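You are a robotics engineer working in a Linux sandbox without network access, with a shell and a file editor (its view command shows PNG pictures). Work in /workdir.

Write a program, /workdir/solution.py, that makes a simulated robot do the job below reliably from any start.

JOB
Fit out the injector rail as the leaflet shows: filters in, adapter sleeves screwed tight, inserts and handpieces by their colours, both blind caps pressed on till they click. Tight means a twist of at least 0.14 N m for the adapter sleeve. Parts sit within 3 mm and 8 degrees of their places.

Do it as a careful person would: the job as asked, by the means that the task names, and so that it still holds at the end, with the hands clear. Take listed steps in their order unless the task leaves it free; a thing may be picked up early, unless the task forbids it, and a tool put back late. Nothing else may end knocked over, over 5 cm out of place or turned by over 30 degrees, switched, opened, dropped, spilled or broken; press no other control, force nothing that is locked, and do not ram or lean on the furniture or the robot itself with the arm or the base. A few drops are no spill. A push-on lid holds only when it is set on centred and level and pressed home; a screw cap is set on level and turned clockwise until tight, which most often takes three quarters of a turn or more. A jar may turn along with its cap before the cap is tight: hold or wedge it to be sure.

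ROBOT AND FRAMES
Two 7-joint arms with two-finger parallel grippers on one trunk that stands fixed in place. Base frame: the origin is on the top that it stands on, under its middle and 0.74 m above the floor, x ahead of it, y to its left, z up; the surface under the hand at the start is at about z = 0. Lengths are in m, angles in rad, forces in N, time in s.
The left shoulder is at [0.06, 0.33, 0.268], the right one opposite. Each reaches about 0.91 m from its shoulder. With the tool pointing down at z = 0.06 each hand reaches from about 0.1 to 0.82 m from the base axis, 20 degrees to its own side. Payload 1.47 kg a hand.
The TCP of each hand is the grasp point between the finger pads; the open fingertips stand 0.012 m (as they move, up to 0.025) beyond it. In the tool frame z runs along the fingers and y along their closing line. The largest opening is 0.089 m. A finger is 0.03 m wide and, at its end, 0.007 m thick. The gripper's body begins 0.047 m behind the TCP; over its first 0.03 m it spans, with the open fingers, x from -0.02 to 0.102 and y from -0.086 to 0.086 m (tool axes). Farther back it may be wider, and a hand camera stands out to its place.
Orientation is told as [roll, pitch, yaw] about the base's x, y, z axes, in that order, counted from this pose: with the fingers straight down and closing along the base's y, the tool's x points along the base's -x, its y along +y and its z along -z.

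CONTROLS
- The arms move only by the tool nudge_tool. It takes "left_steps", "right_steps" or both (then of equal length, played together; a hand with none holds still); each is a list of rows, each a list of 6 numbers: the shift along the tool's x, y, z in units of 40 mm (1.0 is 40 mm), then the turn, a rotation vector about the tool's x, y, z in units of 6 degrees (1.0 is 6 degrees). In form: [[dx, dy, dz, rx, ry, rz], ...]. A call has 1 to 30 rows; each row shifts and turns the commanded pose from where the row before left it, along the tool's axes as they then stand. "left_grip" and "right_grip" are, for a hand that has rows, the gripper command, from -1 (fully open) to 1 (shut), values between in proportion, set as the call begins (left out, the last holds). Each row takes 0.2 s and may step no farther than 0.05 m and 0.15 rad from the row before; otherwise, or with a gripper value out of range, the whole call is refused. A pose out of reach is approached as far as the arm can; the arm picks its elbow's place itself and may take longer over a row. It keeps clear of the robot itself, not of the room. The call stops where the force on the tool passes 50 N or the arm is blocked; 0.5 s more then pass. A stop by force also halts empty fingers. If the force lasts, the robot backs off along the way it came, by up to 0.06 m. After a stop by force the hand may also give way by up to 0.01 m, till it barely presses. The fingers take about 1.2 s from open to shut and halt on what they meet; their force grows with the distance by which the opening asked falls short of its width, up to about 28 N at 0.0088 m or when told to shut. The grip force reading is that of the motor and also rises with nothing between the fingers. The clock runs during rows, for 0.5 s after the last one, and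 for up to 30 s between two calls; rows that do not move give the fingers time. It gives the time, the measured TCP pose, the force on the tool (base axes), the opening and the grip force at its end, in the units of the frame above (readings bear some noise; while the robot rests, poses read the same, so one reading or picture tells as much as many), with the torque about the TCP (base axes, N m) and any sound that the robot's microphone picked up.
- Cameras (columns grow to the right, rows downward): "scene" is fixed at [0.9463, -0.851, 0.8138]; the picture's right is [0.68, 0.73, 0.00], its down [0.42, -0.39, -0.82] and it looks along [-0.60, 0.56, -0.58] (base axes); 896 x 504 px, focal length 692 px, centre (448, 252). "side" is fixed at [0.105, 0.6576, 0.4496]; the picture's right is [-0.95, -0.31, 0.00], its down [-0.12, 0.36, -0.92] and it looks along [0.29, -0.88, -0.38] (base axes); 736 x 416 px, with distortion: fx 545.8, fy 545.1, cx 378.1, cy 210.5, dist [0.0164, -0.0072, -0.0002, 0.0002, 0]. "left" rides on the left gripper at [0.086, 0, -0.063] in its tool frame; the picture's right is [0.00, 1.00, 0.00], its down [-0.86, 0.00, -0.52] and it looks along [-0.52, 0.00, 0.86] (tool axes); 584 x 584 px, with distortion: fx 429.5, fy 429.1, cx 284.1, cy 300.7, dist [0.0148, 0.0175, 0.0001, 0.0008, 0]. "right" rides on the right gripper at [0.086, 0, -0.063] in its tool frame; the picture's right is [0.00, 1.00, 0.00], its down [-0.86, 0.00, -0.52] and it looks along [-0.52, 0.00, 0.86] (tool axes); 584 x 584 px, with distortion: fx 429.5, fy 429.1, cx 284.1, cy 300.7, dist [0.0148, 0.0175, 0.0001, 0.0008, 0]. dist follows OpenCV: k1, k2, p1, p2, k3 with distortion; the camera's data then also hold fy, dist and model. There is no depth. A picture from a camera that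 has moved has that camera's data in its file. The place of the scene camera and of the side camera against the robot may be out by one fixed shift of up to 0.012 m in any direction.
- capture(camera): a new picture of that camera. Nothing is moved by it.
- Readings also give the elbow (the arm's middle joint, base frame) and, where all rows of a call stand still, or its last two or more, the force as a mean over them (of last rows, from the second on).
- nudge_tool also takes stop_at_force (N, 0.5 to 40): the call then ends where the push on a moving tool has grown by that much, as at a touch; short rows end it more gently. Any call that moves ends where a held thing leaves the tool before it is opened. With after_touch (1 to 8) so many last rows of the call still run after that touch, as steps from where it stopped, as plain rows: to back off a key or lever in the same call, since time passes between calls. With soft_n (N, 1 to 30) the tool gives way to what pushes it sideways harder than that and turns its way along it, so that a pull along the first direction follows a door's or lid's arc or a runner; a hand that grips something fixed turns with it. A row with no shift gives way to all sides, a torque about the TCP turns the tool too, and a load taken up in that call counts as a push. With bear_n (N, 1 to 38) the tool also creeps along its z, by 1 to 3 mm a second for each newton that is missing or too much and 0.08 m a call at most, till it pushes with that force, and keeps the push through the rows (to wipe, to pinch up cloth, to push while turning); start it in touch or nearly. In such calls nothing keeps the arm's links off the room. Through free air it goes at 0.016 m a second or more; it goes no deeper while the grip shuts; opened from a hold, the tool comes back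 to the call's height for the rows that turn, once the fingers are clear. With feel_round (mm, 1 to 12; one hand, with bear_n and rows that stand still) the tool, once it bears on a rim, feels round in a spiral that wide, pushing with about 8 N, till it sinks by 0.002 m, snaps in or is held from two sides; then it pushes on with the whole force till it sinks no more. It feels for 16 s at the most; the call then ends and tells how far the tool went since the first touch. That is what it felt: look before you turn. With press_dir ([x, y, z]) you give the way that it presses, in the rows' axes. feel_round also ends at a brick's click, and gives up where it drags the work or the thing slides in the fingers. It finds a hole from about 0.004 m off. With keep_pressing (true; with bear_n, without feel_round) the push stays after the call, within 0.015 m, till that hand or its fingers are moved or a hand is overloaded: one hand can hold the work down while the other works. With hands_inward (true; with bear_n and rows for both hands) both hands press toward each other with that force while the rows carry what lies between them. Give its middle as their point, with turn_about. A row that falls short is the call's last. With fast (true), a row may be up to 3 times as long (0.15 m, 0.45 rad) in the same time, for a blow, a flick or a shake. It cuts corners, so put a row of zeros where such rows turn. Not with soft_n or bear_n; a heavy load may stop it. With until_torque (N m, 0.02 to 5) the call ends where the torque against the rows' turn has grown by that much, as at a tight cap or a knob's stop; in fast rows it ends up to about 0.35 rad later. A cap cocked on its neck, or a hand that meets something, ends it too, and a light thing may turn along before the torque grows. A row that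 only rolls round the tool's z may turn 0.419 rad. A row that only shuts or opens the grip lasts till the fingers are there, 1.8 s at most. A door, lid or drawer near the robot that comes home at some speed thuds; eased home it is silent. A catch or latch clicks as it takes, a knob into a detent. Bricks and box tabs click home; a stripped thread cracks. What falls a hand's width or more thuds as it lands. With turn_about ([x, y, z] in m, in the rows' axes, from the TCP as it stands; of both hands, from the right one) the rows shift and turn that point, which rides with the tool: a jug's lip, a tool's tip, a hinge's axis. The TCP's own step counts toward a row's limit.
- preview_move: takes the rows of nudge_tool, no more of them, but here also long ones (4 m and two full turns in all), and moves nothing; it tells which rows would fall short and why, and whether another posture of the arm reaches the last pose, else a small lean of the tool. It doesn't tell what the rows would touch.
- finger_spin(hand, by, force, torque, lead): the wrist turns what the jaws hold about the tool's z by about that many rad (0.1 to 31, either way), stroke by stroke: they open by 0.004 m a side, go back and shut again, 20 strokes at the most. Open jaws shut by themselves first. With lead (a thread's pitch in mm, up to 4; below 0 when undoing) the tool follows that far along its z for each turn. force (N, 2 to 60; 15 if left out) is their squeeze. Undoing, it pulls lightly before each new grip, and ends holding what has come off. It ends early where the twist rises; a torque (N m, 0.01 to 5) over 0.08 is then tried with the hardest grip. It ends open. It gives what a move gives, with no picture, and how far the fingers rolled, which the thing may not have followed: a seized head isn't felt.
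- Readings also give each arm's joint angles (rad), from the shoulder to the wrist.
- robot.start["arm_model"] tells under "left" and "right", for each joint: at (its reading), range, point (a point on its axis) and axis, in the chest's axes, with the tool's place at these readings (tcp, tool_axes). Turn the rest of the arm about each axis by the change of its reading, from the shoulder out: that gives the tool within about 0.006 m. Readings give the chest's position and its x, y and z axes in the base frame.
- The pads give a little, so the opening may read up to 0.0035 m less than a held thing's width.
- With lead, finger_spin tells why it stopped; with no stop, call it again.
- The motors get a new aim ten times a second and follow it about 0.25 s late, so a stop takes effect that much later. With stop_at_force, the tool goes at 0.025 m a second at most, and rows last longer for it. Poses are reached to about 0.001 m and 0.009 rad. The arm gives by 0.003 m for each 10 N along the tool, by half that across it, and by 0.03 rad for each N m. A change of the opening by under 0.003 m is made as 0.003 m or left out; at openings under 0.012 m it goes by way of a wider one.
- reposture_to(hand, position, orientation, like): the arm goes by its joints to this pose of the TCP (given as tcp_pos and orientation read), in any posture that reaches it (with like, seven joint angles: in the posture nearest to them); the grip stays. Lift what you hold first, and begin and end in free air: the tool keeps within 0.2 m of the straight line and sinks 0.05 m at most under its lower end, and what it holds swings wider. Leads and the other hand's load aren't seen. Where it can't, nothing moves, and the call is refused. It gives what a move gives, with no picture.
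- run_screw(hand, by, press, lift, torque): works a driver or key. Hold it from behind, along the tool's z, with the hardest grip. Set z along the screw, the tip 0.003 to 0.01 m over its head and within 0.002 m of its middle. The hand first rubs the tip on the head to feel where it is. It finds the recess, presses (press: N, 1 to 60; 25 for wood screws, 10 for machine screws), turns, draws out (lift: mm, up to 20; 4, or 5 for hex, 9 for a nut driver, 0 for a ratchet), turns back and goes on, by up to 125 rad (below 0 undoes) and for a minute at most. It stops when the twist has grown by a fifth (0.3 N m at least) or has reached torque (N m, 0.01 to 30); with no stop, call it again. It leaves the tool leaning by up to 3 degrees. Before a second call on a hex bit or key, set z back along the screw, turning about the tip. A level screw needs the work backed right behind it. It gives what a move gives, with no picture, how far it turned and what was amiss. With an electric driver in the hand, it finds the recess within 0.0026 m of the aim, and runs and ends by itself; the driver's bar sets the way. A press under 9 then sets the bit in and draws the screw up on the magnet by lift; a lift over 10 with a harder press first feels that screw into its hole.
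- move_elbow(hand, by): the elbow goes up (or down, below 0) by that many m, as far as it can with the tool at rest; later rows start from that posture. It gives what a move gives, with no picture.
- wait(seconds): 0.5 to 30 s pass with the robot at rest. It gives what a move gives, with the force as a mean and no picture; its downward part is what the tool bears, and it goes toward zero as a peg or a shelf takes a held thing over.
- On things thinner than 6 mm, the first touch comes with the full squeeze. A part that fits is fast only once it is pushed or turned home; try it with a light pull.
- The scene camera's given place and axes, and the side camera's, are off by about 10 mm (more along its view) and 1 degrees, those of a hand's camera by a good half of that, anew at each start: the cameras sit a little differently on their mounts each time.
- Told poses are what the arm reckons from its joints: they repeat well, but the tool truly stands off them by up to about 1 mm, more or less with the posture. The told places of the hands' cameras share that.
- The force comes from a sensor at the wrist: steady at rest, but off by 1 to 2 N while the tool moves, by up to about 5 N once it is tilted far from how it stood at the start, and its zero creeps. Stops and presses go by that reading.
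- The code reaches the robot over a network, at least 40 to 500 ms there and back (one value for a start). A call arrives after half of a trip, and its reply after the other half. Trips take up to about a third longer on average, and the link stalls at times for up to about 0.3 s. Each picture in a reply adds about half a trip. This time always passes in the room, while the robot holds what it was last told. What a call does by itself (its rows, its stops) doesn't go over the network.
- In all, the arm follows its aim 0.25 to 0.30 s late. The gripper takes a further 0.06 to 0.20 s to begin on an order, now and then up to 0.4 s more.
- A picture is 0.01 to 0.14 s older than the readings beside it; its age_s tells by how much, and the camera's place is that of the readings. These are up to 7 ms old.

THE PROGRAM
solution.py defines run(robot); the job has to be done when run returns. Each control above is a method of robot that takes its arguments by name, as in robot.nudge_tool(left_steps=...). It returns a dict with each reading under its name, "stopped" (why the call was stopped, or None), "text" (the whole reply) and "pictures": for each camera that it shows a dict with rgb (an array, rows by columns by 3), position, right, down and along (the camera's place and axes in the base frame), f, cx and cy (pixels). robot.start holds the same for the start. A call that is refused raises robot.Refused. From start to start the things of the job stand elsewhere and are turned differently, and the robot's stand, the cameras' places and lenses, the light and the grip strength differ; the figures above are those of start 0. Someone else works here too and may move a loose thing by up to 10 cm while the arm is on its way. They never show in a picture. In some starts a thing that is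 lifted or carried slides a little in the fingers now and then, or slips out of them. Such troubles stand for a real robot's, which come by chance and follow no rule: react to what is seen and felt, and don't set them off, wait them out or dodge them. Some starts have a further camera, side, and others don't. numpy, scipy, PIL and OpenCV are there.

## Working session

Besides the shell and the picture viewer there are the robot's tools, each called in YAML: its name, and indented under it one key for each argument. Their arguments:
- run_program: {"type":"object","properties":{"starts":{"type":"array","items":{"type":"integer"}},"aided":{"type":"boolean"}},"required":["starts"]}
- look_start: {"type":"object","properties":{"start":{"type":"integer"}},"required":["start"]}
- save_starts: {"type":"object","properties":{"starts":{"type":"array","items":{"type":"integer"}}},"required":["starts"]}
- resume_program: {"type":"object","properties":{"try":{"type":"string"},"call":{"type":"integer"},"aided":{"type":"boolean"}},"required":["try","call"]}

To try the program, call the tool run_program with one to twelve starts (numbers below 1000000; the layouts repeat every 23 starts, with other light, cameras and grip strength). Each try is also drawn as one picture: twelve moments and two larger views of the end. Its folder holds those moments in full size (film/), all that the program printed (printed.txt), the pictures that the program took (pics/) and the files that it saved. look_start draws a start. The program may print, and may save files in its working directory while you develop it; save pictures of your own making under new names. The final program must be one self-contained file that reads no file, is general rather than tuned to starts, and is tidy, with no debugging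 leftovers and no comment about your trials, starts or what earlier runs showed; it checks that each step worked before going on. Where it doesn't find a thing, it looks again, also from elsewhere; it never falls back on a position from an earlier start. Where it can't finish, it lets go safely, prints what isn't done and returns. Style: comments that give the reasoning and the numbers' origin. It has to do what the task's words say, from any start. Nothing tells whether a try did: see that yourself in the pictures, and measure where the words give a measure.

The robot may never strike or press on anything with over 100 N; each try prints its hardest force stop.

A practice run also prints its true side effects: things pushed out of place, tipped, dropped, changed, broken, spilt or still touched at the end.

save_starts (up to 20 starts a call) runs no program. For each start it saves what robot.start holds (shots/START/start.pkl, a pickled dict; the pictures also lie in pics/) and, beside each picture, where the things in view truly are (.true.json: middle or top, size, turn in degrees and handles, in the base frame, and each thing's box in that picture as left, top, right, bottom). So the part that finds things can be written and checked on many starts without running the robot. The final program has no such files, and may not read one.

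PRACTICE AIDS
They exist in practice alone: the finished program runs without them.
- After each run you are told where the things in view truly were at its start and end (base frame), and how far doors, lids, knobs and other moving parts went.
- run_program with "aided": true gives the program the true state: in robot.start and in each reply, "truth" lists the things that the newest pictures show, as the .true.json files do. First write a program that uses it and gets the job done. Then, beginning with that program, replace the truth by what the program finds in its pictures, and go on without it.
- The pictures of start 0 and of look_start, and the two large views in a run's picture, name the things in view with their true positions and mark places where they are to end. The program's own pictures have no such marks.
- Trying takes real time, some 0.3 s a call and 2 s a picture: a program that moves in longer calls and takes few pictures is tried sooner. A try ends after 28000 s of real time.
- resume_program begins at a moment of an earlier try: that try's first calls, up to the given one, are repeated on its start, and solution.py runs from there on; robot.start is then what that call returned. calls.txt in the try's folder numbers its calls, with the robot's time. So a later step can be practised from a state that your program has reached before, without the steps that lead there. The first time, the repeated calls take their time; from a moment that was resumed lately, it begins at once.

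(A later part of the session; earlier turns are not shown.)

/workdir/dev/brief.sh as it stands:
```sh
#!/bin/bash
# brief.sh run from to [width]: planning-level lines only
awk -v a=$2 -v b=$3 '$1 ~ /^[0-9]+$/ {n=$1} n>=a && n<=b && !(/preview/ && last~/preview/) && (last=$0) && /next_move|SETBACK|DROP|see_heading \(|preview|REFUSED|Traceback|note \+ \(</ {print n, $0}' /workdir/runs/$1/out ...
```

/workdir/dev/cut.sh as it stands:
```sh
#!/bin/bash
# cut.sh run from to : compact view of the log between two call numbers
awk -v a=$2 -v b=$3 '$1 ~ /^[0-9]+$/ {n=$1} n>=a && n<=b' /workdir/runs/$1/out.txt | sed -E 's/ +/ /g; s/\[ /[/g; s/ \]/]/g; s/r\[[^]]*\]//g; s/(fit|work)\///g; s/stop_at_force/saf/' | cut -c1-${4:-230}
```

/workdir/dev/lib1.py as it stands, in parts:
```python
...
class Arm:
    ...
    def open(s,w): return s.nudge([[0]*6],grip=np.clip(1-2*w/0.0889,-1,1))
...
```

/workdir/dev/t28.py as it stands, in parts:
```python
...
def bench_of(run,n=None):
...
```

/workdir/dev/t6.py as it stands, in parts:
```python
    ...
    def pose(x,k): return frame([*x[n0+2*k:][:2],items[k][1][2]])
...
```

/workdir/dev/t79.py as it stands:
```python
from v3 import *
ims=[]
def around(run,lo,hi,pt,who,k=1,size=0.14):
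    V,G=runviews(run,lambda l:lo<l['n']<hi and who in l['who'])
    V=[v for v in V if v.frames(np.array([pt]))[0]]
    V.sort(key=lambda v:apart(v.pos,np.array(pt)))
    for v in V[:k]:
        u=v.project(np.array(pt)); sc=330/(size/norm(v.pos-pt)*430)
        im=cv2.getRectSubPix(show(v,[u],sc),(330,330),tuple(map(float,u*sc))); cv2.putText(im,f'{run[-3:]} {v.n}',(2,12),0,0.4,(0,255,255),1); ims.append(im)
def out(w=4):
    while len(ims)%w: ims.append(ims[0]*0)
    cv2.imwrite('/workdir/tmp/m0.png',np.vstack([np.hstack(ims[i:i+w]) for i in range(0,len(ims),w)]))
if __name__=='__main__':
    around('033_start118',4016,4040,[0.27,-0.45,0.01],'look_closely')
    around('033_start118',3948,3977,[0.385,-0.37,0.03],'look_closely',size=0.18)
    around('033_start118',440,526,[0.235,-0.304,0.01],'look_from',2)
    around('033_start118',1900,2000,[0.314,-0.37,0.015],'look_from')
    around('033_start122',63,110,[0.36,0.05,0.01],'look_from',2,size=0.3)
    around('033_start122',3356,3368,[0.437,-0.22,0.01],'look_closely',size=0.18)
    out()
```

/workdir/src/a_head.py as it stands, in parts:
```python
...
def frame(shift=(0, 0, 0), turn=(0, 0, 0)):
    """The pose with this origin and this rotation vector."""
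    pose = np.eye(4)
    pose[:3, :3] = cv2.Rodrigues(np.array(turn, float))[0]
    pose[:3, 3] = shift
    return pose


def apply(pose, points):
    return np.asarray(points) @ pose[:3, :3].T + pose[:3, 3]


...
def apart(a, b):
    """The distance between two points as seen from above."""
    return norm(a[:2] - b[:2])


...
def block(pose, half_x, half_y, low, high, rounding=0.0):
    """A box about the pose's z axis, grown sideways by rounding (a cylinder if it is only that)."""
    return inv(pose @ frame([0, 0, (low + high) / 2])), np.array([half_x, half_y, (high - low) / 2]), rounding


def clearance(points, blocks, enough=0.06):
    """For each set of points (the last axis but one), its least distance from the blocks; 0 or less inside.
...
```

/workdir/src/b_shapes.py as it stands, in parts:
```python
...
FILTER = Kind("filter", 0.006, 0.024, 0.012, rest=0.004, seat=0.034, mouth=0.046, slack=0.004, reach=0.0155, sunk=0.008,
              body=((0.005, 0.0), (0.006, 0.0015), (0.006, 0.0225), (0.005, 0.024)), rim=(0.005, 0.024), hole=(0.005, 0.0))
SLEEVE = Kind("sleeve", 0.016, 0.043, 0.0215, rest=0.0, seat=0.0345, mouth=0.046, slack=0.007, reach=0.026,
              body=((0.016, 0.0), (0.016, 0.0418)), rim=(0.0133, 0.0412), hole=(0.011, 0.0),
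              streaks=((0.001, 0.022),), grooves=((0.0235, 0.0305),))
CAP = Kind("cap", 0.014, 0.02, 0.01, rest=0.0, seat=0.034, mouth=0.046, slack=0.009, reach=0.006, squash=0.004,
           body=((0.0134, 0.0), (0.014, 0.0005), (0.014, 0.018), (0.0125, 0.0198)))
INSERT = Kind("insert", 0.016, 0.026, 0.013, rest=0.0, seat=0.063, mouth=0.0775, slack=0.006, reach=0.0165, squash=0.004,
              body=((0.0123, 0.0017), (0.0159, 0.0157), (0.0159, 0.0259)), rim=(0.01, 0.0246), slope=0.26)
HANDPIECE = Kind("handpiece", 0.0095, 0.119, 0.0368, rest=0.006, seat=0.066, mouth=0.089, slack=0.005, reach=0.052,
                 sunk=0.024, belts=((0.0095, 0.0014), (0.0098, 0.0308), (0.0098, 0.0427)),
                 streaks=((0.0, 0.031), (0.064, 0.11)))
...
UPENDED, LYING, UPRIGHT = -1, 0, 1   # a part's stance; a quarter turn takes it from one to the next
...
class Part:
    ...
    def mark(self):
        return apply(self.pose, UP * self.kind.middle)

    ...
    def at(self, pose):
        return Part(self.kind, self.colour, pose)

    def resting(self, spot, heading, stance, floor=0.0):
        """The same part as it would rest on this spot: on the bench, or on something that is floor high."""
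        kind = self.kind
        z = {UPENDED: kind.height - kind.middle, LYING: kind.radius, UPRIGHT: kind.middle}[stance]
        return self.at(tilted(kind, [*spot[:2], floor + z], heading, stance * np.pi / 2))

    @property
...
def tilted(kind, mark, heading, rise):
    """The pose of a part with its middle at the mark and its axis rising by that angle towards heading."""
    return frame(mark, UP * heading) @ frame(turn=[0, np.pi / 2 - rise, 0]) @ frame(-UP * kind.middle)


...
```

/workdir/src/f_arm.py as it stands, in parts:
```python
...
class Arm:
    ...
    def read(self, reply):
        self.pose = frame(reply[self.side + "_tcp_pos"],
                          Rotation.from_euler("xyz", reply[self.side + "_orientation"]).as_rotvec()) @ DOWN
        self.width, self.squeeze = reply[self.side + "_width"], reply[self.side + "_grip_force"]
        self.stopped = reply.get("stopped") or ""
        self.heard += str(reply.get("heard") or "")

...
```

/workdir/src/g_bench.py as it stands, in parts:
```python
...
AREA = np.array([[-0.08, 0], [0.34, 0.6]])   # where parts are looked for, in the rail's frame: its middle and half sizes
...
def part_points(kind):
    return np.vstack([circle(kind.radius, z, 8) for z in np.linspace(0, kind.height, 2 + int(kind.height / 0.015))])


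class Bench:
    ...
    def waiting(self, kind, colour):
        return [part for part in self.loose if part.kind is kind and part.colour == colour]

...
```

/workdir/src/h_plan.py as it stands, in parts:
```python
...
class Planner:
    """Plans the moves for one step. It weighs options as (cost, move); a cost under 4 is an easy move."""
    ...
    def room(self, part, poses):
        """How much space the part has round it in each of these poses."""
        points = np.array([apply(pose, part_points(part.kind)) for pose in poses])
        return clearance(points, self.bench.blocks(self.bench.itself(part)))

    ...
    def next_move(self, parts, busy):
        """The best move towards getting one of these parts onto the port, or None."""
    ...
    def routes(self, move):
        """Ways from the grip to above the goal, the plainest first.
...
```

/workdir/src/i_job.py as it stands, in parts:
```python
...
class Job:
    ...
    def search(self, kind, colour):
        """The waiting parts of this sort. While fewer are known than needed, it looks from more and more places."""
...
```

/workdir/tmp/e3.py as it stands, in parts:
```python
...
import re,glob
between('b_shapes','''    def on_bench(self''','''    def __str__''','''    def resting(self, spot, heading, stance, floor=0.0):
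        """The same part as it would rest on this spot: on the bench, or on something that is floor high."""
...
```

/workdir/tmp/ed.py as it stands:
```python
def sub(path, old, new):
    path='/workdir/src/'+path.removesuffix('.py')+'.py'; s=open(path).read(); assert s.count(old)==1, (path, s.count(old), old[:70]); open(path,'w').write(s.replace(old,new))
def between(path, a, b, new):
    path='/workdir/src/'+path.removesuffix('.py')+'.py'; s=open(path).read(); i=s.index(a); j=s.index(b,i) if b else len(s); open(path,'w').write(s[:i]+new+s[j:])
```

```bash
cd /workdir && dev/brief.sh 035_start131 436 500 190 | head -60; echo ......; dev/brief.sh 035_start131 536 660 220 | head -90
```

```text
437 DROP red insert 12 [0.333 -0.175 0.173]
439 transfer SETBACK it slipped out of the fingers
482 next_move ( () right) -> None 0.0s
482 Move(right <blue insert [0.187 -0.403 0.] 0.91> y150p-18r-0 -> <blue insert [0.264 -0.109 0.063]> y170p-18r-0 w 0.032) 0.6s
497 transfer SETBACK the right arm did not get through: stopped in row 1 (right hand): the held thing left the tool; the commanded pose is now the measured one
497 Move(right <blue insert [0.187 -0.403 0.] 1.00> y-160p-18r-0 -> <blue insert [0.264 -0.109 0.063]> y-120p-18r-0 w 0.032) 2.4s
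......
537 DROP green insert 1 [0.261 -0.309 0.175]
539 transfer SETBACK it slipped out of the fingers
551 note + (<green insert [0.144 -0.474 0.016] 0.74 ~h-148 t15>) - () 11.9s
551 next_move ( (<green insert [0.144 -0.474 0.016] 0.74 ~h-148 t15>) right) -> None 1.3s
567 note + (<green insert [0.140 -0.481 0.016] 0.65 ~h65 t5>) - (<green insert [0.144 -0.474 0.016] 0.74 ~h-148 t15>) 7.3s
579 Move(left <green insert [0.140 -0.481 0.016] 0.65 ~h65 t5> y65p58r0 -> <green insert [0.144 -0.060 0.]> y-120p-27r-0 w 0.032) 0.5s
583 583 preview left hand would fall short: row 1, 2, 3, 4, 5 (row 1: the arm would meet the other arm; short by 0.207 m and 0.0 rad; another posture of the arm reaches the last pose)
588 take SETBACK the left arm can't reach all of the way
588 Move(right <green insert [0.140 -0.481 0.016] 0.65 ~h65 t5> y155p-20r-0 -> <green insert [0.205 -0.460 0.016] ~h-40 t0> y50p-20r5 w 0.026) 1.3s
597 take SETBACK it is not where it was
601 note + (<green insert [0.144 -0.475 0.016] 0.73 ~h-150 t15>) - () 11.3s
629 next_move ( (<green insert [0.144 -0.475 0.016] 0.73 ~h-150 t15>) right) -> None 1.3s
629 Move(right <yellow insert [0.321 -0.339 0.] 0.95> y170p0r0 -> <yellow insert [0.265 -0.23 0.063]> y170p0r0 w 0.032) 0.2s
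```

```bash
cd /workdir && dev/cut.sh 035_start130 125 205 200 | grep -v "look . pose\|look_from" | head -70; dev/brief.sh 035_start130 380 470 260 | head -30
```

```text
125 273s r transfer/_go2/go [0.3947 0.201 0.057] w 0.012 28.0 F [-0.1 -0.3 -0.2] q7 2.5 
126 279s r transfer/_go2/go [0.2642 -0.1696 0.1415] w 0.012 28.3 F [0.3 0.2 -0.1] q7 2.4 
 see_held (view <filter [0.2642 -0.1694 0.1013] 0.00>) -> <filter [0.2642 -0.1694 0.1013] 0.00> 0.1s
128 280s r set_in/_go2/go [0.2643 -0.1695 0.1414] w 0.012 27.6 F [0.3 0.1 0.] q7 2.4 
129 285s r set_in/feel {'saf': 4.0} [0.2651 -0.1693 0.0744] w 0.012 27.7 F [0. 0.2 0.2] q7 2.4 stopped in row 18 (right hand): the force on the tool changed by as much as was asked; the commanded pose
 set_in -> None 0.2s
 transfer -> None 1.8s
130 287s r _attempt2/attempt/fasten/press {'bear_n': 5} [0.265 -0.1694 0.0744] w 0.012 27.7 F [-0.5 1.2 4.1] q7 2.4 
131 289s r attempt/fasten/let_go/open_to {'right_grip': 0.42} [0.2649 -0.1695 0.0744] w 0.0256 0.2 F [0.1 0. -0.1] q7 2.4 
132 290s r attempt/fasten/let_go [0.2646 -0.1699 0.1108] w 0.0256 0.0 F [0.1 0.1 -0.2] q7 2.4 
 locate (view <filter [0.2646 -0.17 0.034] 0.00> 0.0040) -> <filter [0.2652 -0.1697 0.034] 0.74> 0.0s
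 sits ( filter 3) -> True 0.2s
 fit ( filter 3) -> None 9.2s
 search -> (<filter [0.394 0.1178 0.018] 0.73 ~h89 t0>) 0.0s
 next_move ( (<filter [0.394 0.1178 0.018] 0.73 ~h89 t0>) right) -> Move(right <filter [0.394 0.1178 0.018] 0.73 ~h89 t0> y179p-0r-0 -> <filter [0.4049 -0.0195 0.006] 0.00 ~h-120 t0> y-30p-0r-0 w 0.02
134 295s r take/bring/rise [0.2642 -0.1693 0.3292] w 0.0256 0.1 F [0.1 0.2 -0.5] q7 2.4 
135 298s r transfer/take/bring/reposture [0.3944 0.1177 0.3299] w 0.0256 0.1 F [0.2 0.3 -0.3] q7 0.9 
 note + () - () 1.5s
138 301s r transfer/take/open_to {'right_grip': 0.15} [0.3943 0.1172 0.3302] w 0.0377 0.0 F [0.1 0.3 -0.1] q7 0.9 
139 311s r take/_go2/go {'saf': 10} [0.3943 0.1178 0.1128] w 0.0377 0.1 F [0.3 0.1 -0.3] q7 1.0 
140 313s r take/_go2/go {'saf': 10} [0.3935 0.1179 0.0832] w 0.0377 0.1 F [0.2 0.3 0.] q7 1.0 
 locate (view <filter [0.394 0.1178 0.018] 0.73 ~h89 t0> 0.0140) -> None 0.2s
142 315s r transfer/take [0.3936 0.1173 0.1132] w 0.0377 0.0 F [0. 0.1 -0.2] q7 0.9 
 take SETBACK it is not where it was
 transfer SETBACK it is not where it was
 note + (<filter [0.3937 0.1178 0.018] 0.75 ~h88 t0>) - () 3.8s
 note + () - () 3.7s
 note + () - () 4.2s
 note + (<filter [0.3927 0.1301 0.004] 0.50>) - () 3.0s
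 note + () - () 4.1s
 note + () - () 3.8s
 note + () - () 4.4s
 note + () - () 3.2s
 note + () - () 4.2s
 note + () - () 3.2s
 note + () - () 4.2s
 note + () - () 3.4s
 note + () - () 3.3s
 note + () - () 2.5s
 search -> (<filter [0.3937 0.1178 0.018] 0.75 ~h88 t0> <filter [0.3927 0.1301 0.004] 0.50>) 53.5s
 next_move ( (<filter [0.3937 0.1178 0.018] 0.75 ~h88 t0> <filter [0.3927 0.1301 0.004] 0.50>) right) -> Move(right <filter [0.3927 0.1301 0.004] 0.50> y-90p0r0 -> <filter [0.2647 -0.2295 0.034] 0.00>
177 452s r transfer/take/bring/reposture [0.3931 0.1308 0.3301] w 0.0888 0.0 F [0.1 -0.1 -0.1] q7 -0.6 
 note + () - () 2.3s
180 458s r transfer/take/open_to {'right_grip': 0.42} [0.3933 0.1304 0.3299] w 0.0256 0.1 F [0.1 -0.1 0.] q7 -0.6 
181 464s r take/_go2/go {'saf': 10} [0.3929 0.1306 0.1945] w 0.0256 0.0 F [0.3 -0.1 -0.1] q7 -0.6 
182 469s r take/_go2/go {'saf': 10} [0.3931 0.1305 0.0824] w 0.0256 0.0 F [0.5 -0.1 0.] q7 -0.6 
 locate (view <filter [0.3927 0.1301 0.004] 0.50> 0.0140) -> <filter [0.3946 0.12 0.004] 0.59> 0.0s
184 473s r take/feel {'saf': 4.0} [0.3948 0.12 0.0449] w 0.0256 0.1 F [0. -0.1 -0.1] q7 -0.6 
185 475s r transfer/take/open_to {'right_grip': 1.0} [0.3947 0.1199 0.0448] w 0.012 27.8 F [0.1 -0.1 -0.1] q7 -0.6 
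 take -> None 2.7s
186 476s r transfer/_go2/go [0.3946 0.1194 0.0571] w 0.012 28.0 F [0.2 0. -0.4] q7 -0.6 
187 482s r transfer/_go2/go [0.2653 -0.2291 0.141] w 0.012 28.0 F [0.1 0.2 -0.1] q7 -1.0 
 see_held (view <filter [0.2651 -0.2288 0.0999] 0.00>) -> <filter [0.2651 -0.2288 0.0999] 0.00> 0.1s
189 484s r set_in/_go2/go [0.265 -0.2289 0.142] w 0.012 28.0 F [0.3 0.2 -0.3] q7 -1.0 
190 488s r set_in/feel {'saf': 4.0} [0.2657 -0.2288 0.0844] w 0.012 27.7 F [0.3 0.2 -0.4] q7 -1.0 stopped in row 17 (right hand): the force on the tool changed by as much as was asked; the commanded p
191 489s r set_in/_go2/go [0.2647 -0.2294 0.1424] w 0.012 28.2 F [0.3 0. -0.3] q7 -1.0 
 see_held (view <filter [0.2648 -0.229 0.1013] 0.00>) -> <filter [0.2648 -0.229 0.1013] 0.00> 0.1s
193 491s r set_in/_go2/go [0.2649 -0.2294 0.1422] w 0.012 27.5 F [0.3 -0.1 -0.3] q7 -1.0 
194 496s r set_in/feel {'saf': 4.0} [0.2644 -0.2297 0.0831] w 0.012 27.6 F [0.2 0. -0.3] q7 -1.0 stopped in row 17 (right hand): the force on the tool changed by as much as was asked; the commanded po
195 513s r transfer/set_in/press {'bear_n': 8, 'feel_round': 4} [0.2647 -0.2317 0.0759] w 0.012 28.2 F [4.8 -1.7 8.8] q7 -1.0 
 set_in -> None 0.5s
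 transfer -> None 3.2s
196 515s r _attempt2/attempt/fasten/press {'bear_n': 5} [0.2616 -0.2321 0.0757] w 0.012 28.5 F [1.5 -1.4 6.5] q7 -1.0 
197 517s r attempt/fasten/let_go/open_to {'right_grip': 0.42} [0.2612 -0.2322 0.0756] w 0.0256 0.1 F [0.2 0.2 -0.1] q7 -1.0 
198 519s r attempt/fasten/let_go [0.2605 -0.2334 0.1108] w 0.0256 0.0 F [0.1 0.1 -0.1] q7 -1.0 
 locate (view <filter [0.2649 -0.2293 0.034] 0.00> 0.0040) -> None 0.0s
200 522s r bring/park/rise [0.2603 -0.2318 0.33] w 0.0256 0.1 F [0.2 0.1 -0.1] q7 -1.0 
 locate (view <filter [0.2648 -0.2294 0.034] 0.00> 0.0040) -> <filter [0.2631 -0.2288 0.034] 0.54> 0.0s
 sits ( filter 4) -> True 0.4s
 fit ( filter 4) -> None 67.9s
391 Move(left <sleeve [0.120 -0.254 0.016] 0.70 ~h-8 t0> y172p-20r-0 -> <sleeve [0.364 -0.139 0.016] ~h80 t0> y-100p-20r-0 w 0.032) 1.4s
396 396 preview left hand would fall short: row 1, 2, 3, 4, 5, 6, 7, 8, 9, 10, 11, 12, 13, 14, 15, 16, 17 (row 1: the arm would meet the other arm; short by 0.207 m and 0.0 rad; another posture of the arm reaches the last pose)
401 take SETBACK the left arm can't reach all of the way
401 Move(left <sleeve [0.120 -0.254 0.016] 0.70 ~h-8 t0> y172p0r24 -> <sleeve [0.145 -0.211 0.016] ~h-8 t0> y172p0r24 w 0.032 hover0) 1.4s
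402 402 reposture_to transfer/take/bring/reposture REFUSED it found no way there; nothing moved
402 take SETBACK the left arm can't get there: it found no way there; nothing moved
402 Move(left <sleeve [0.120 -0.254 0.016] 0.70 ~h-8 t0> y172p-20r-0 -> <sleeve [0.124 0.020 0.016] ~h40 t0> y-140p-20r-0 w 0.032) 1.4s
405 405 preview left hand would fall short: row 1, 2, 3, 4, 5, 6, 7, 8, 9, 10, 11, 12, 13, 14, 15, 16, 17, 18, 19, 20, 21, 22, 23, 24, 25, 26, 27 (row 1: the arm would meet the other arm; short by 0.207 m and 0.0 rad; another posture of the arm reaches the las
410 take SETBACK the left arm can't reach all of the way
445 Move(left <sleeve [0.120 -0.254 0.016] 0.70 ~h-8 t0> y-8p-0r-24 -> <sleeve [0.120 -0.204 0.016] ~h-8 t0> y-8p-0r-24 w 0.032 hover0) 1.4s
447 447 reposture_to transfer/take/bring/reposture REFUSED it found no way there; nothing moved
449 449 reposture_to take/bring/reposture/reposture REFUSED it found no way there; nothing moved
451 451 reposture_to take/bring/reposture/reposture/reposture REFUSED it found no way there; nothing moved
451 take SETBACK the left arm can't get there: it found no way there; nothing moved
451 Move(left <sleeve [0.120 -0.254 0.016] 0.70 ~h-8 t0> y172p-20r-0 -> <sleeve [0.125 0.100 0.016] ~h-0 t0> y180p-20r-0 w 0.032) 1.4s
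454 454 preview left hand would fall short: row 1, 2, 3, 4, 5, 6, 7, 8, 9, 10, 11, 12, 13, 14, 15, 16, 17, 18, 19, 20, 21, 22, 23, 24, 25, 26, 27 (row 1: the arm would meet the other arm; short by 0.189 m and 0.0 rad; another posture of the arm reaches the las
459 take SETBACK the left arm can't reach all of the way
459 Move(left <sleeve [0.120 -0.254 0.016] 0.70 ~h-8 t0> y-8p-0r-24 -> <sleeve [0.120 -0.204 0.016] ~h-8 t0> y-8p-0r-24 w 0.032 hover0) 1.5s
460 460 reposture_to transfer/take/bring/reposture REFUSED it found no way there; nothing moved
460 take SETBACK the left arm can't get there: it found no way there; nothing moved
460 Move(left <sleeve [0.120 -0.254 0.016] 0.70 ~h-8 t0> y172p0r24 -> <sleeve [0.145 -0.211 0.016] ~h-8 t0> y172p0r24 w 0.032 hover0) 1.4s
461 461 reposture_to transfer/take/bring/reposture REFUSED it found no way there; nothing moved
461 take SETBACK the left arm can't get there: it found no way there; nothing moved
461 Move(left <sleeve [0.120 -0.254 0.016] 0.70 ~h-8 t0> y172p-20r-0 -> <sleeve [0.364 -0.139 0.016] ~h80 t0> y-100p-20r-0 w 0.032) 1.4s
464 464 preview left hand would fall short: row 1, 2, 3, 4, 5, 6, 7, 8 (row 1: the arm would meet the other arm; short by 0.189 m and 0.0 rad; another posture of the arm reaches the last pose)
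469 take SETBACK the left arm can't reach all of the way
469 Move(left <sleeve [0.120 -0.254 0.016] 0.70 ~h-8 t0> y-8p-0r-24 -> <sleeve [0.120 -0.204 0.016] ~h-8 t0> y-8p-0r-24 w 0.032 hover0) 1.6s
470 470 reposture_to transfer/take/bring/reposture REFUSED it found no way there; nothing moved
470 take SETBACK the left arm can't get there: it found no way there; nothing moved
470 Move(left <sleeve [0.120 -0.254 0.016] 0.70 ~h-8 t0> y172p0r24 -> <sleeve [0.145 -0.211 0.016] ~h-8 t0> y172p0r24 w 0.032 hover0) 1.6s
```

```bash
cd /workdir/dev && cat > t81.py <<'EOF'
from t79 import *
around('035_start130',195,205,[0.265,-0.23,0.05],'sits',2,size=0.08)
around('035_start130',150,200,[0.265,-0.23,0.09],'line_up',1,size=0.12)
around('035_start130',380,470,[0.121,-0.255,0.016],'look_from',1,size=0.25)
around('035_start131',440,482,[0.491,-0.259,0.013],'look_from',2,size=0.25)
around('035_start131',540,630,[0.143,-0.475,0.013],'look_from',2,size=0.25)
out()
EOF
python3 t81.py
```

```text
(no output)
```

View /workdir/tmp/m0.png

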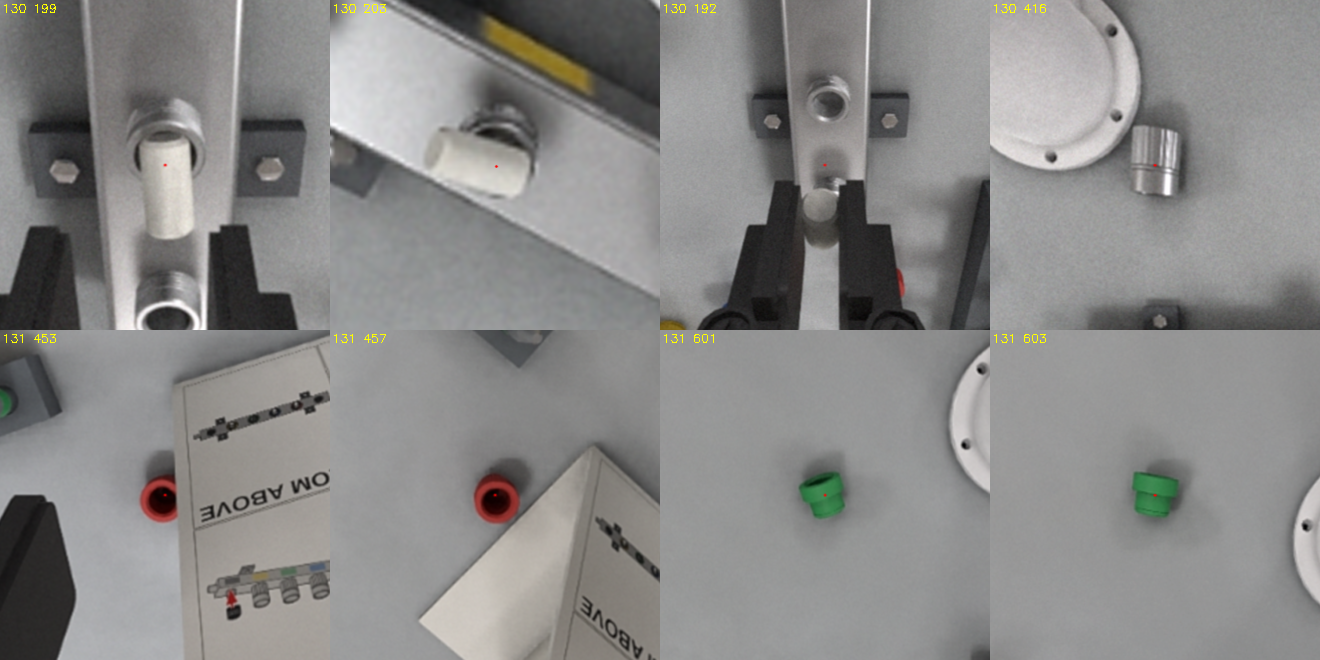

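```bash
cd /workdir && echo "seated scores:"; for k in filter sleeve cap insert handpiece; do cat runs/02[3-9]*/out.txt runs/03*/out.txt 2>/dev/null | grep -B1 "sits ( $k .*True" | grep locate | sed -E 's/.*-> <[a-z ]+\[[^]]*\] ([0-9.]+).*/\1/' | sort -n | awk -v k=$k '{a[NR]=$1} END {print k, NR, a[1],a[2],a[3],a[4],a[5],a[int(NR*0.1)],a[int(NR/2)]}'; done
echo "close-look scores of standing filters in tray:"; cat runs/02[3-9]*/out.txt runs/03*/out.txt | grep "locate (view <filter \[[^]]* 0.004 *\]" | grep -v None | sed -E 's/.*-> <[a-z ]+\[[^]]*\] ([0-9.]+).*/\1/' | sort -n | awk '{a[NR]=$1} END {print NR, a[1],a[2],a[3],a[4],a[5],a[int(NR*0.1)],a[int(NR/2)]}'
echo natural slips:; for f in runs/02[0-9]*/out.txt runs/03*/out.txt; do grep -H "held thing left" $f | grep -v "_grip" | sed -E 's/ +/ /g; s/runs\///; s/\/out.txt//; s/ w .*(row [0-9]+).*/ \1/' ; done | cut -c1-130 | tail -60
```

```text
seated scores:
filter 114 0.50 0.54 0.61 0.61 0.62 0.66 0.79
sleeve 113 0.42 0.43 0.46 0.46 0.46 0.51 0.61
cap 56 0.85 0.92 0.94 0.94 0.94 0.94 1.00
insert 104 0.94 0.95 0.95 0.96 0.96 0.97 1.00
handpiece 203 0.61 0.62 0.66 0.66 0.68 0.75 0.91
close-look scores of standing filters in tray:
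117 0.59 0.64 0.64 0.66 0.66 0.68 0.79
natural slips:
020_start102:213 1522s l transfer/_go2/go [ 0.3894 -0.064 0.1203] row 15
023_start108:385 1031s l transfer/_go2/go [ 0.3334 -0.0794 0.0337] row 1
023_start108: transfer SETBACK the left arm did not get through: stopped in row 1 (left hand): the held thing left the tool; the c
023_start108:402 1059s r transfer/_go2/go [ 0.3387 -0.0704 0.0551] row 1
023_start108: transfer SETBACK the right arm did not get through: stopped in row 1 (right hand): the held thing left the tool; the
024_start111:449 1192s r set_in/feel {'stop_at_force': 4.0} [ 0.2663 -0.2304 0.1135] row 17
024_start112:279 863s r transfer/go [ 0.3293 -0.1429 0.036 ] row 1
024_start112: transfer SETBACK the right arm did not get through: stopped in row 1 (right hand): the held thing left the tool; the
024_start112:295 891s r transfer/go [ 0.3293 -0.143 0.0359] row 1
025_start113:265 671s l see_to_port/feel {'stop_at_force': 10} [ 0.2649 -0.1102 0.1117] row 4
026_start120:224 676s r transfer/go [0.1448 0.0489 0.1515] row 5
026_start120:437 1159s r transfer/go [ 0.3765 -0.2093 0.2503] row 15
026_start121:171 411s r transfer/go [0.2945 0.0147 0.1506] row 14
033_start122:720 1980s l transfer/_go2/go [ 0.368 -0.129 0.0418] row 1
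033_start122: transfer SETBACK the left arm did not get through: stopped in row 1 (left hand): the held thing left the tool; the c
033_start122:737 2016s r transfer/_go2/go [ 0.3687 -0.1275 0.0396] row 1
033_start122: transfer SETBACK the right arm did not get through: stopped in row 1 (right hand): the held thing left the tool; the
035_start129:900 2434s r transfer/_go2/go [ 0.3428 -0.1829 0.2508] row 20
035_start129:1011 2701s l transfer/_go2/go [ 0.369 -0.073 0.0598] row 2
035_start130:835 2004s r transfer/set_in/press {'bear_n': 8, 'feel_round': 4} [ 0.2659 -0.1703 0.1081] row 5
035_start131:492 1581s r transfer/_go2/go [ 0.1942 -0.4077 0.0478] row 1
035_start131: transfer SETBACK the right arm did not get through: stopped in row 1 (right hand): the held thing left the tool; the
```

```bash
cd /workdir && for d in runs/0{09,10,12,26,27,28,30,31}_*; do echo "$(basename $d) drops=$(grep -c DROP $d/printed.txt) $(grep -i "slip\|slid\|left the" $d/printed.txt | cut -d: -f1 | sort | uniq -c | tr -s ' \n' ' ' | cut -c1-120)"; done 2>/dev/null; cat dev/t63.py | head -40; ls -d runs/* | sed 's/_start.*//' | uniq -c | tr -s ' \n' ' '
```

```text
009_start1 drops=0 
009_start10 drops=0 
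009_start13 drops=0 
009_start15 drops=0 
009_start19 drops=0 
009_start2 drops=0 
009_start22 drops=0 
009_start3 drops=0 
009_start5 drops=0 
009_start7 drops=0 
010_start0 drops=0 
010_start13 drops=0 
010_start17 drops=0 
010_start22 drops=0 
010_start5 drops=0 
010_start8 drops=0 
012_start101 drops=0 
012_start102 drops=0  1 blue handpiece 1 yellow handpiece 
012_start103 drops=0 
012_start104 drops=0  1 blue handpiece 
012_start105 drops=0 
012_start106 drops=0  1 green handpiece 
012_start107 drops=0 
012_start114 drops=0 
026_start118 drops=0 
026_start119 drops=0 
026_start120 drops=0  1 red handpiece 1 sleeve 
026_start121 drops=0  1 red insert 1 sleeve 
026_start122 drops=0 
026_start123 drops=0 
027_start121 drops=0 
028_start121 drops=0 
030_start124 drops=0 
030_start125 drops=0  1 yellow insert 
030_start126 drops=0 
030_start127 drops=0  1 sleeve 
030_start128 drops=0 
030_start160 drops=0 
031_start160 drops=0 
031_start183 drops=0 
# offline planner over all layouts (truth places); optional random shoves
from t28 import *
def play(s,rng=None):
    J,B=bench_of('022_start137' if s==22 else '022_start108',0)
    B.fence_off(); R=B.rail; caps=[p for p in B.loose if p.kind is CAP]; B.loose=[]
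    for name,c in truth(s):
        kind=FILTER if 'filter' in name else SLEEVE if 'sleeve' in name else INSERT if 'insert' in name else HANDPIECE if 'handp' in name else None
        if kind is None: continue
        col=next((k for k in HUES if name.startswith(k)),'')
        pos=np.array([c[0],c[1],kind.rest])
        if kind is HANDPIECE and col!='green': pos+=R[:3,0]*0.003
        B.loose.append(Part(kind,col,frame(pos,UP*yaw_of(R))))
    B.clearings={c for c in B.clearings if all(apart(np.array(c),p.pos)>0.05 for p in B.loose)}
    mid=list(enumerate(['red','blue','green','yellow'],1))
    steps=[(k,'',p) for k in (FILTER,SLEEVE) for p,_ in mid]+[(CAP,'',0),(CAP,'',5)]+[(k,c,p) for k in (INSERT,HANDPIECE) for p,c in mid]
    out=[]; arm=J.arms[0]
    for kind,col,port in steps:
        if kind is not CAP:
            P=Planner(J.arms,B,port); txt=''
            for _ in range(6):
                m=P.next_move(B.waiting(kind,col),arm)
                if m is None: txt+='NONE'; break
                if next(P.routes(m),None) is None: txt+='noroute,'; P.failed.append(m); continue
                arm=m.arm; B.loose.remove(m.part); p=round(np.degrees(np.arcsin(m.grip[2,0])))
                if m.port is None: B.loose.append(m.target); P.detours+=1; txt+=f'shift{p},'; continue
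                if abs(p)>20: txt+=f'p{p}'
                if kind is HANDPIECE and abs(np.sin((m.target.heading-yaw_of(R))/2))>0.01: txt+='TURNED'
                break
            if txt: out.append(f'{col[:1]}{kind.name[0]}:{txt}')
        B.fitted.append(B.seated(arm,kind,col,port))
    print(s,' '.join(out),flush=True)
if __name__=='__main__':
    for s in map(int,sys.argv[1:]): play(s)
 1 runs/003 1 runs/004 1 runs/005 1 runs/006 1 runs/007 1 runs/008 10 runs/009 6 runs/010 2 runs/011 8 runs/012 1 runs/013 1 runs/014 1 runs/015 2 runs/016 3 runs/017 2 runs/018 3 runs/019 1 runs/020 1 runs/021 4 runs/022 3 runs/023 6 runs/024 2 runs/025 6 runs/026 1 runs/027 1 runs/028 1 runs/029 6 runs/030 2 runs/031 1 runs/032 4 runs/033 2 runs/034 4 runs/035 
```

```bash
cd /workdir/tmp && python3 - <<'EOF'
from ed import *
sub('b_shapes','''        return self.at(tilted(kind, [*spot[:2], floor + z], heading, stance * np.pi / 2))
''','''        rise = np.arcsin(self.pose[2, 2]) if kind.slope and stance == self.stance == LYING else stance * np.pi / 2
        return self.at(tilted(kind, [*spot[:2], floor + z], heading, rise))
''')
EOF
cd ../dev && cat > t85.py <<'EOF'
# Monte Carlo: share of fallen parts for which the planner has a move
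from t28 import *
def sample(rng,kind,B):
    src={FILTER:(0.395,0.13),SLEEVE:(0.25,0.09),CAP:(0.25,-0.38),INSERT:(0.24,-0.41),HANDPIECE:(0.385,-0.41)}[kind]
    stance=LYING if kind in (FILTER,HANDPIECE) else rng.choice([LYING,LYING,UPENDED,UPRIGHT])
    sort=Part(kind,'green' if kind in (INSERT,HANDPIECE) else '',np.eye(4))
    blocks=B.blocks()+[block(frame(a),0,0,0,0.012,0.08) for a in ([0.06,0.33,0],[0.06,-0.33,0])]
    free=lambda p:clearance(apply(p.pose,part_points(kind)),blocks)>0.0005 and (abs(apply(inv(B.rail),p.mark)[:2]-AREA[0])<AREA[1]).all()
    while True:
        a=np.array(src)+rng.normal(0,0.04,2); b=np.array([0.265,rng.uniform(-0.23,-0.05)]); xy=a+(b-a)*rng.random()+rng.normal(0,0.06,2); h=rng.uniform(0,2*np.pi)
        p=sort.resting(xy,h,stance)
        if stance==LYING: p=p.at(tilted(kind,p.mark,h,kind.slope))
        if free(p): break
    if stance==LYING and kind in (FILTER,SLEEVE,CAP):
        for _ in range(int(rng.exponential(70))):
            q=p.at(frame([-np.sin(h)*0.001,np.cos(h)*0.001,0])@p.pose)
            if not free(q): break
            p=q
    return p
def trial(kind,seed):
    n={FILTER:2,SLEEVE:6,CAP:9,INSERT:12,HANDPIECE:16}[kind]
    J,B=bench_of('034_start122',n); rng=np.random.default_rng(seed)
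    col='green' if kind in (INSERT,HANDPIECE) else ''
    B.loose=[p for p in B.loose if p.kind in [FILTER,SLEEVE,CAP,INSERT,HANDPIECE][[2,6,9,12,16].index(n):]]
    B.loose.remove(B.waiting(kind,col)[0]); p=sample(rng,kind,B); B.loose.append(p)
    P=Planner(J.arms,B,5 if kind is CAP else 3)
    for _ in range(3):
        m=P.next_move([p],J.arms[1])
        if m is None or next(P.routes(m),None) is not None: break
        P.failed.append(m)
    else: m=None
    bad=m is None or apart(p.mark,m.arm.base*[1,-1,1])<0.17 or (m.arm.side=='left' and p.mark[1]<-0.42)
    return bad,p,m,P
if __name__=='__main__':
    for kind in [dict(f=FILTER,s=SLEEVE,c=CAP,i=INSERT,h=HANDPIECE)[k] for k in sys.argv[1]]:
        bads=[]; N=int(sys.argv[2])
        for seed in range(N):
            bad,p,m,P=trial(kind,seed)
            if bad: bads.append(f'{seed}:({p.mark[0]:.3f},{p.mark[1]:.3f}) s{p.stance} h{np.degrees(p.heading):.0f} room{P.room(p,[p.pose])[0]*1e3:.0f}{" far" if m else ""}')
        print(kind.name,len(bads),'of',N,*bads,sep=' | ',flush=True)
EOF
(timeout 570 python3 t85.py si 80 > ../tmp/a.txt 2>&1 &) ; timeout 570 python3 t85.py hc 80 > ../tmp/b.txt 2>&1; sleep 5; cat ../tmp/a.txt ../tmp/b.txt
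```

```text
sleeve | 3 | of | 80 | 13:(0.161,0.214) s1 h1 room54 far | 17:(0.122,0.182) s-1 h-50 room60 far | 35:(0.109,0.207) s0 h0 room46 far
insert | 7 | of | 80 | 4:(0.266,-0.451) s-1 h90 room60 far | 5:(0.198,-0.440) s-1 h60 room15 far | 17:(0.257,-0.423) s-1 h70 room60 far | 27:(0.120,-0.415) s0 h109 room21 | 36:(0.196,-0.382) s0 h78 room53 far | 40:(0.182,-0.311) s-1 h100 room38 far | 75:(0.208,-0.340) s-1 h110 room27 far
handpiece | 3 | of | 80 | 42:(0.188,-0.267) s0 h-86 room22 far | 54:(0.177,-0.240) s0 h62 room22 far | 69:(0.397,-0.297) s0 h159 room3
cap | 12 | of | 80 | 12:(0.210,-0.335) s-1 h110 room25 far | 13:(0.161,-0.220) s1 h1 room52 far | 16:(0.231,-0.198) s-1 h-0 room0 | 19:(0.195,-0.283) s-1 h-0 room15 far | 22:(0.135,-0.229) s1 h-59 room48 far | 23:(0.123,-0.212) s0 h78 room56 far | 27:(0.171,-0.237) s0 h-38 room36 far | 28:(0.171,-0.282) s-1 h100 room36 far | 31:(0.230,-0.089) s-1 h-0 room2 | 58:(0.213,-0.286) s-1 h-0 room4 far | 73:(0.298,-0.437) s1 h61 room3 | 75:(0.214,-0.322) s-1 h-0 room18 far
```

```bash
cd /workdir && cat > dev/t86.py <<'EOF'
import re,glob,numpy as np
res={}
for f in sorted(glob.glob('/workdir/runs/0[23]*/out.txt')):
    cur=None
    for l in open(f):
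        m=re.search(r'-> Move\((left|right) <[a-z ]+\[\s*(\S+)\s+(\S+)',l)
        if m: cur=(m[1],float(m[2]),float(m[3]))
        if cur and re.match(r'\s+take ',l):
            s,x,y=cur; y=y if s=='left' else -y
            if y<-0.18:
                r='X' if ("can't" in l or 'fell short' in l) else '.'
                res.setdefault((round(x,2),round(y,2)),'' ); res[round(x,2),round(y,2)]+=r
            cur=None
for k in sorted(res,key=lambda k:np.hypot(k[0]-.06,k[1]+.33)): print(k,round(np.hypot(k[0]-.06,k[1]+.33),3),res[k][:8],end=' | ')
EOF
python3 dev/t86.py
```

```text
(0.12, -0.25) 0.1 XXXXXXXX | (0.19, -0.33) 0.13 . | (0.19, -0.27) 0.143 . | (0.17, -0.22) 0.156 XX | (0.13, -0.19) 0.157 XXXXX..X | (0.14, -0.48) 0.17 X | (0.14, -0.18) 0.17 XX | (0.23, -0.34) 0.17 . | (0.17, -0.19) 0.178 XX | (0.2, -0.2) 0.191 . | (0.26, -0.38) 0.206 . | (0.28, -0.22) 0.246 .. | (0.3, -0.4) 0.25 XX | (0.31, -0.36) 0.252 XX | (0.29, -0.22) 0.255 . | (0.28, -0.46) 0.256 .X.. | (0.32, -0.34) 0.26 X. | (0.31, -0.41) 0.262 . | (0.29, -0.2) 0.264 .. | (0.3, -0.21) 0.268 . | (0.32, -0.4) 0.269 ...... | (0.31, -0.22) 0.273 . | (0.31, -0.21) 0.277 .... | (0.33, -0.4) 0.279 XXXXXXXX | (0.31, -0.2) 0.282 . | (0.31, -0.19) 0.287 . | (0.33, -0.23) 0.288 . | (0.33, -0.22) 0.292 . | (0.32, -0.19) 0.295 .... | (0.33, -0.21) 0.295 .. | (0.33, -0.19) 0.304 . | (0.35, -0.22) 0.31 ... | (0.35, -0.2) 0.318 . | (0.36, -0.22) 0.32 . | (0.38, -0.34) 0.32 . | (0.35, -0.18) 0.326 . | (0.39, -0.34) 0.33 ... | (0.38, -0.22) 0.338 ...... | (0.39, -0.22) 0.348 ....... | (0.38, -0.19) 0.349 . | (0.38, -0.18) 0.353 . | (0.39, -0.2) 0.355 ........ | (0.4, -0.22) 0.357 . | (0.41, -0.24) 0.361 ........ | (0.4, -0.2) 0.364 ........ | (0.43, -0.39) 0.375 XX | (0.43, -0.25) 0.379 . | (0.44, -0.32) 0.38 .. | (0.43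, -0.23) 0.383 .. | (0.44, -0.23) 0.393 . | (0.45, -0.23) 0.403 . | (0.5, -0.38) 0.443 . | 
```

```bash
cd /workdir/dev && python3 - <<'EOF'
s=open('t85.py').read()
s=s.replace("P=Planner(J.arms,B,5 if kind is CAP else 3)","P=Planner([a for a in J.arms if apart(p.mark,a.base*[1,-1,1])>0.26],B,5 if kind is CAP else 3)")
s=s.replace("bad=m is None or apart(p.mark,m.arm.base*[1,-1,1])<0.17 or (m.arm.side=='left' and p.mark[1]<-0.42)","bad=m is None")
s=s.replace('''{" far" if m else ""}''','''{" noroute" if P.failed else ""}''')
open('t85.py','w').write(s)
EOF
(timeout 570 python3 t85.py sif 120 > ../tmp/a.txt 2>&1 &) ; timeout 570 python3 t85.py hc 160 > ../tmp/b.txt 2>&1; sleep 5; cat ../tmp/a.txt ../tmp/b.txt
```

```text
sleeve | 0 | of | 120
insert | 4 | of | 120 | 16:(0.228,-0.208) s-1 h-0 room1 | 27:(0.120,-0.415) s0 h109 room21 | 34:(0.214,-0.210) s0 h-36 room12 | 87:(0.212,-0.235) s-1 h-0 room1
handpiece | 8 | of | 160 | 42:(0.188,-0.267) s0 h-86 room22 | 54:(0.177,-0.240) s0 h62 room22 | 69:(0.397,-0.297) s0 h159 room3 | 80:(0.225,-0.204) s0 h105 room1 | 96:(0.406,-0.301) s0 h163 room2 | 98:(0.345,-0.325) s0 h101 room1 | 106:(0.366,-0.289) s0 h16 room8 | 134:(0.236,-0.338) s0 h118 room7
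cap | 25 | of | 160 | 12:(0.210,-0.335) s-1 h-0 room25 | 16:(0.231,-0.198) s-1 h-0 room0 | 19:(0.195,-0.283) s-1 h-0 room15 | 28:(0.171,-0.282) s-1 h-0 room36 | 31:(0.230,-0.089) s-1 h-0 room2 | 58:(0.213,-0.286) s-1 h-0 room4 | 73:(0.298,-0.437) s1 h61 room3 | 75:(0.214,-0.322) s-1 h-0 room18 | 82:(0.338,-0.430) s-1 h-0 room6 | 84:(0.184,-0.347) s-1 h-0 room5 | 87:(0.218,-0.218) s-1 h-0 room14 | 96:(0.234,-0.333) s1 h-22 room7 | 106:(0.172,-0.242) s-1 h-0 room34 | 108:(0.162,-0.259) s0 h-144 room42 | 110:(0.207,-0.236) s-1 h-0 room3 | 115:(0.118,-0.409) s-1 h-0 room19 | 118:(0.304,-0.225) s0 h56 room1 | 121:(0.222,-0.229) s0 h-64 room6 | 123:(0.347,-0.372) s0 h-93 room1 | 128:(0.175,-0.346) s-1 h-0 room8 | 135:(0.208,-0.363) s0 h-179 room1 | 145:(0.218,-0.293) s-1 h-0 room7 | 153:(0.202,-0.240) s-1 h-0 room8 | 154:(0.228,-0.224) s0 h-45 room1 | 157:(0.230,-0.311) s0 h-101 room1
```

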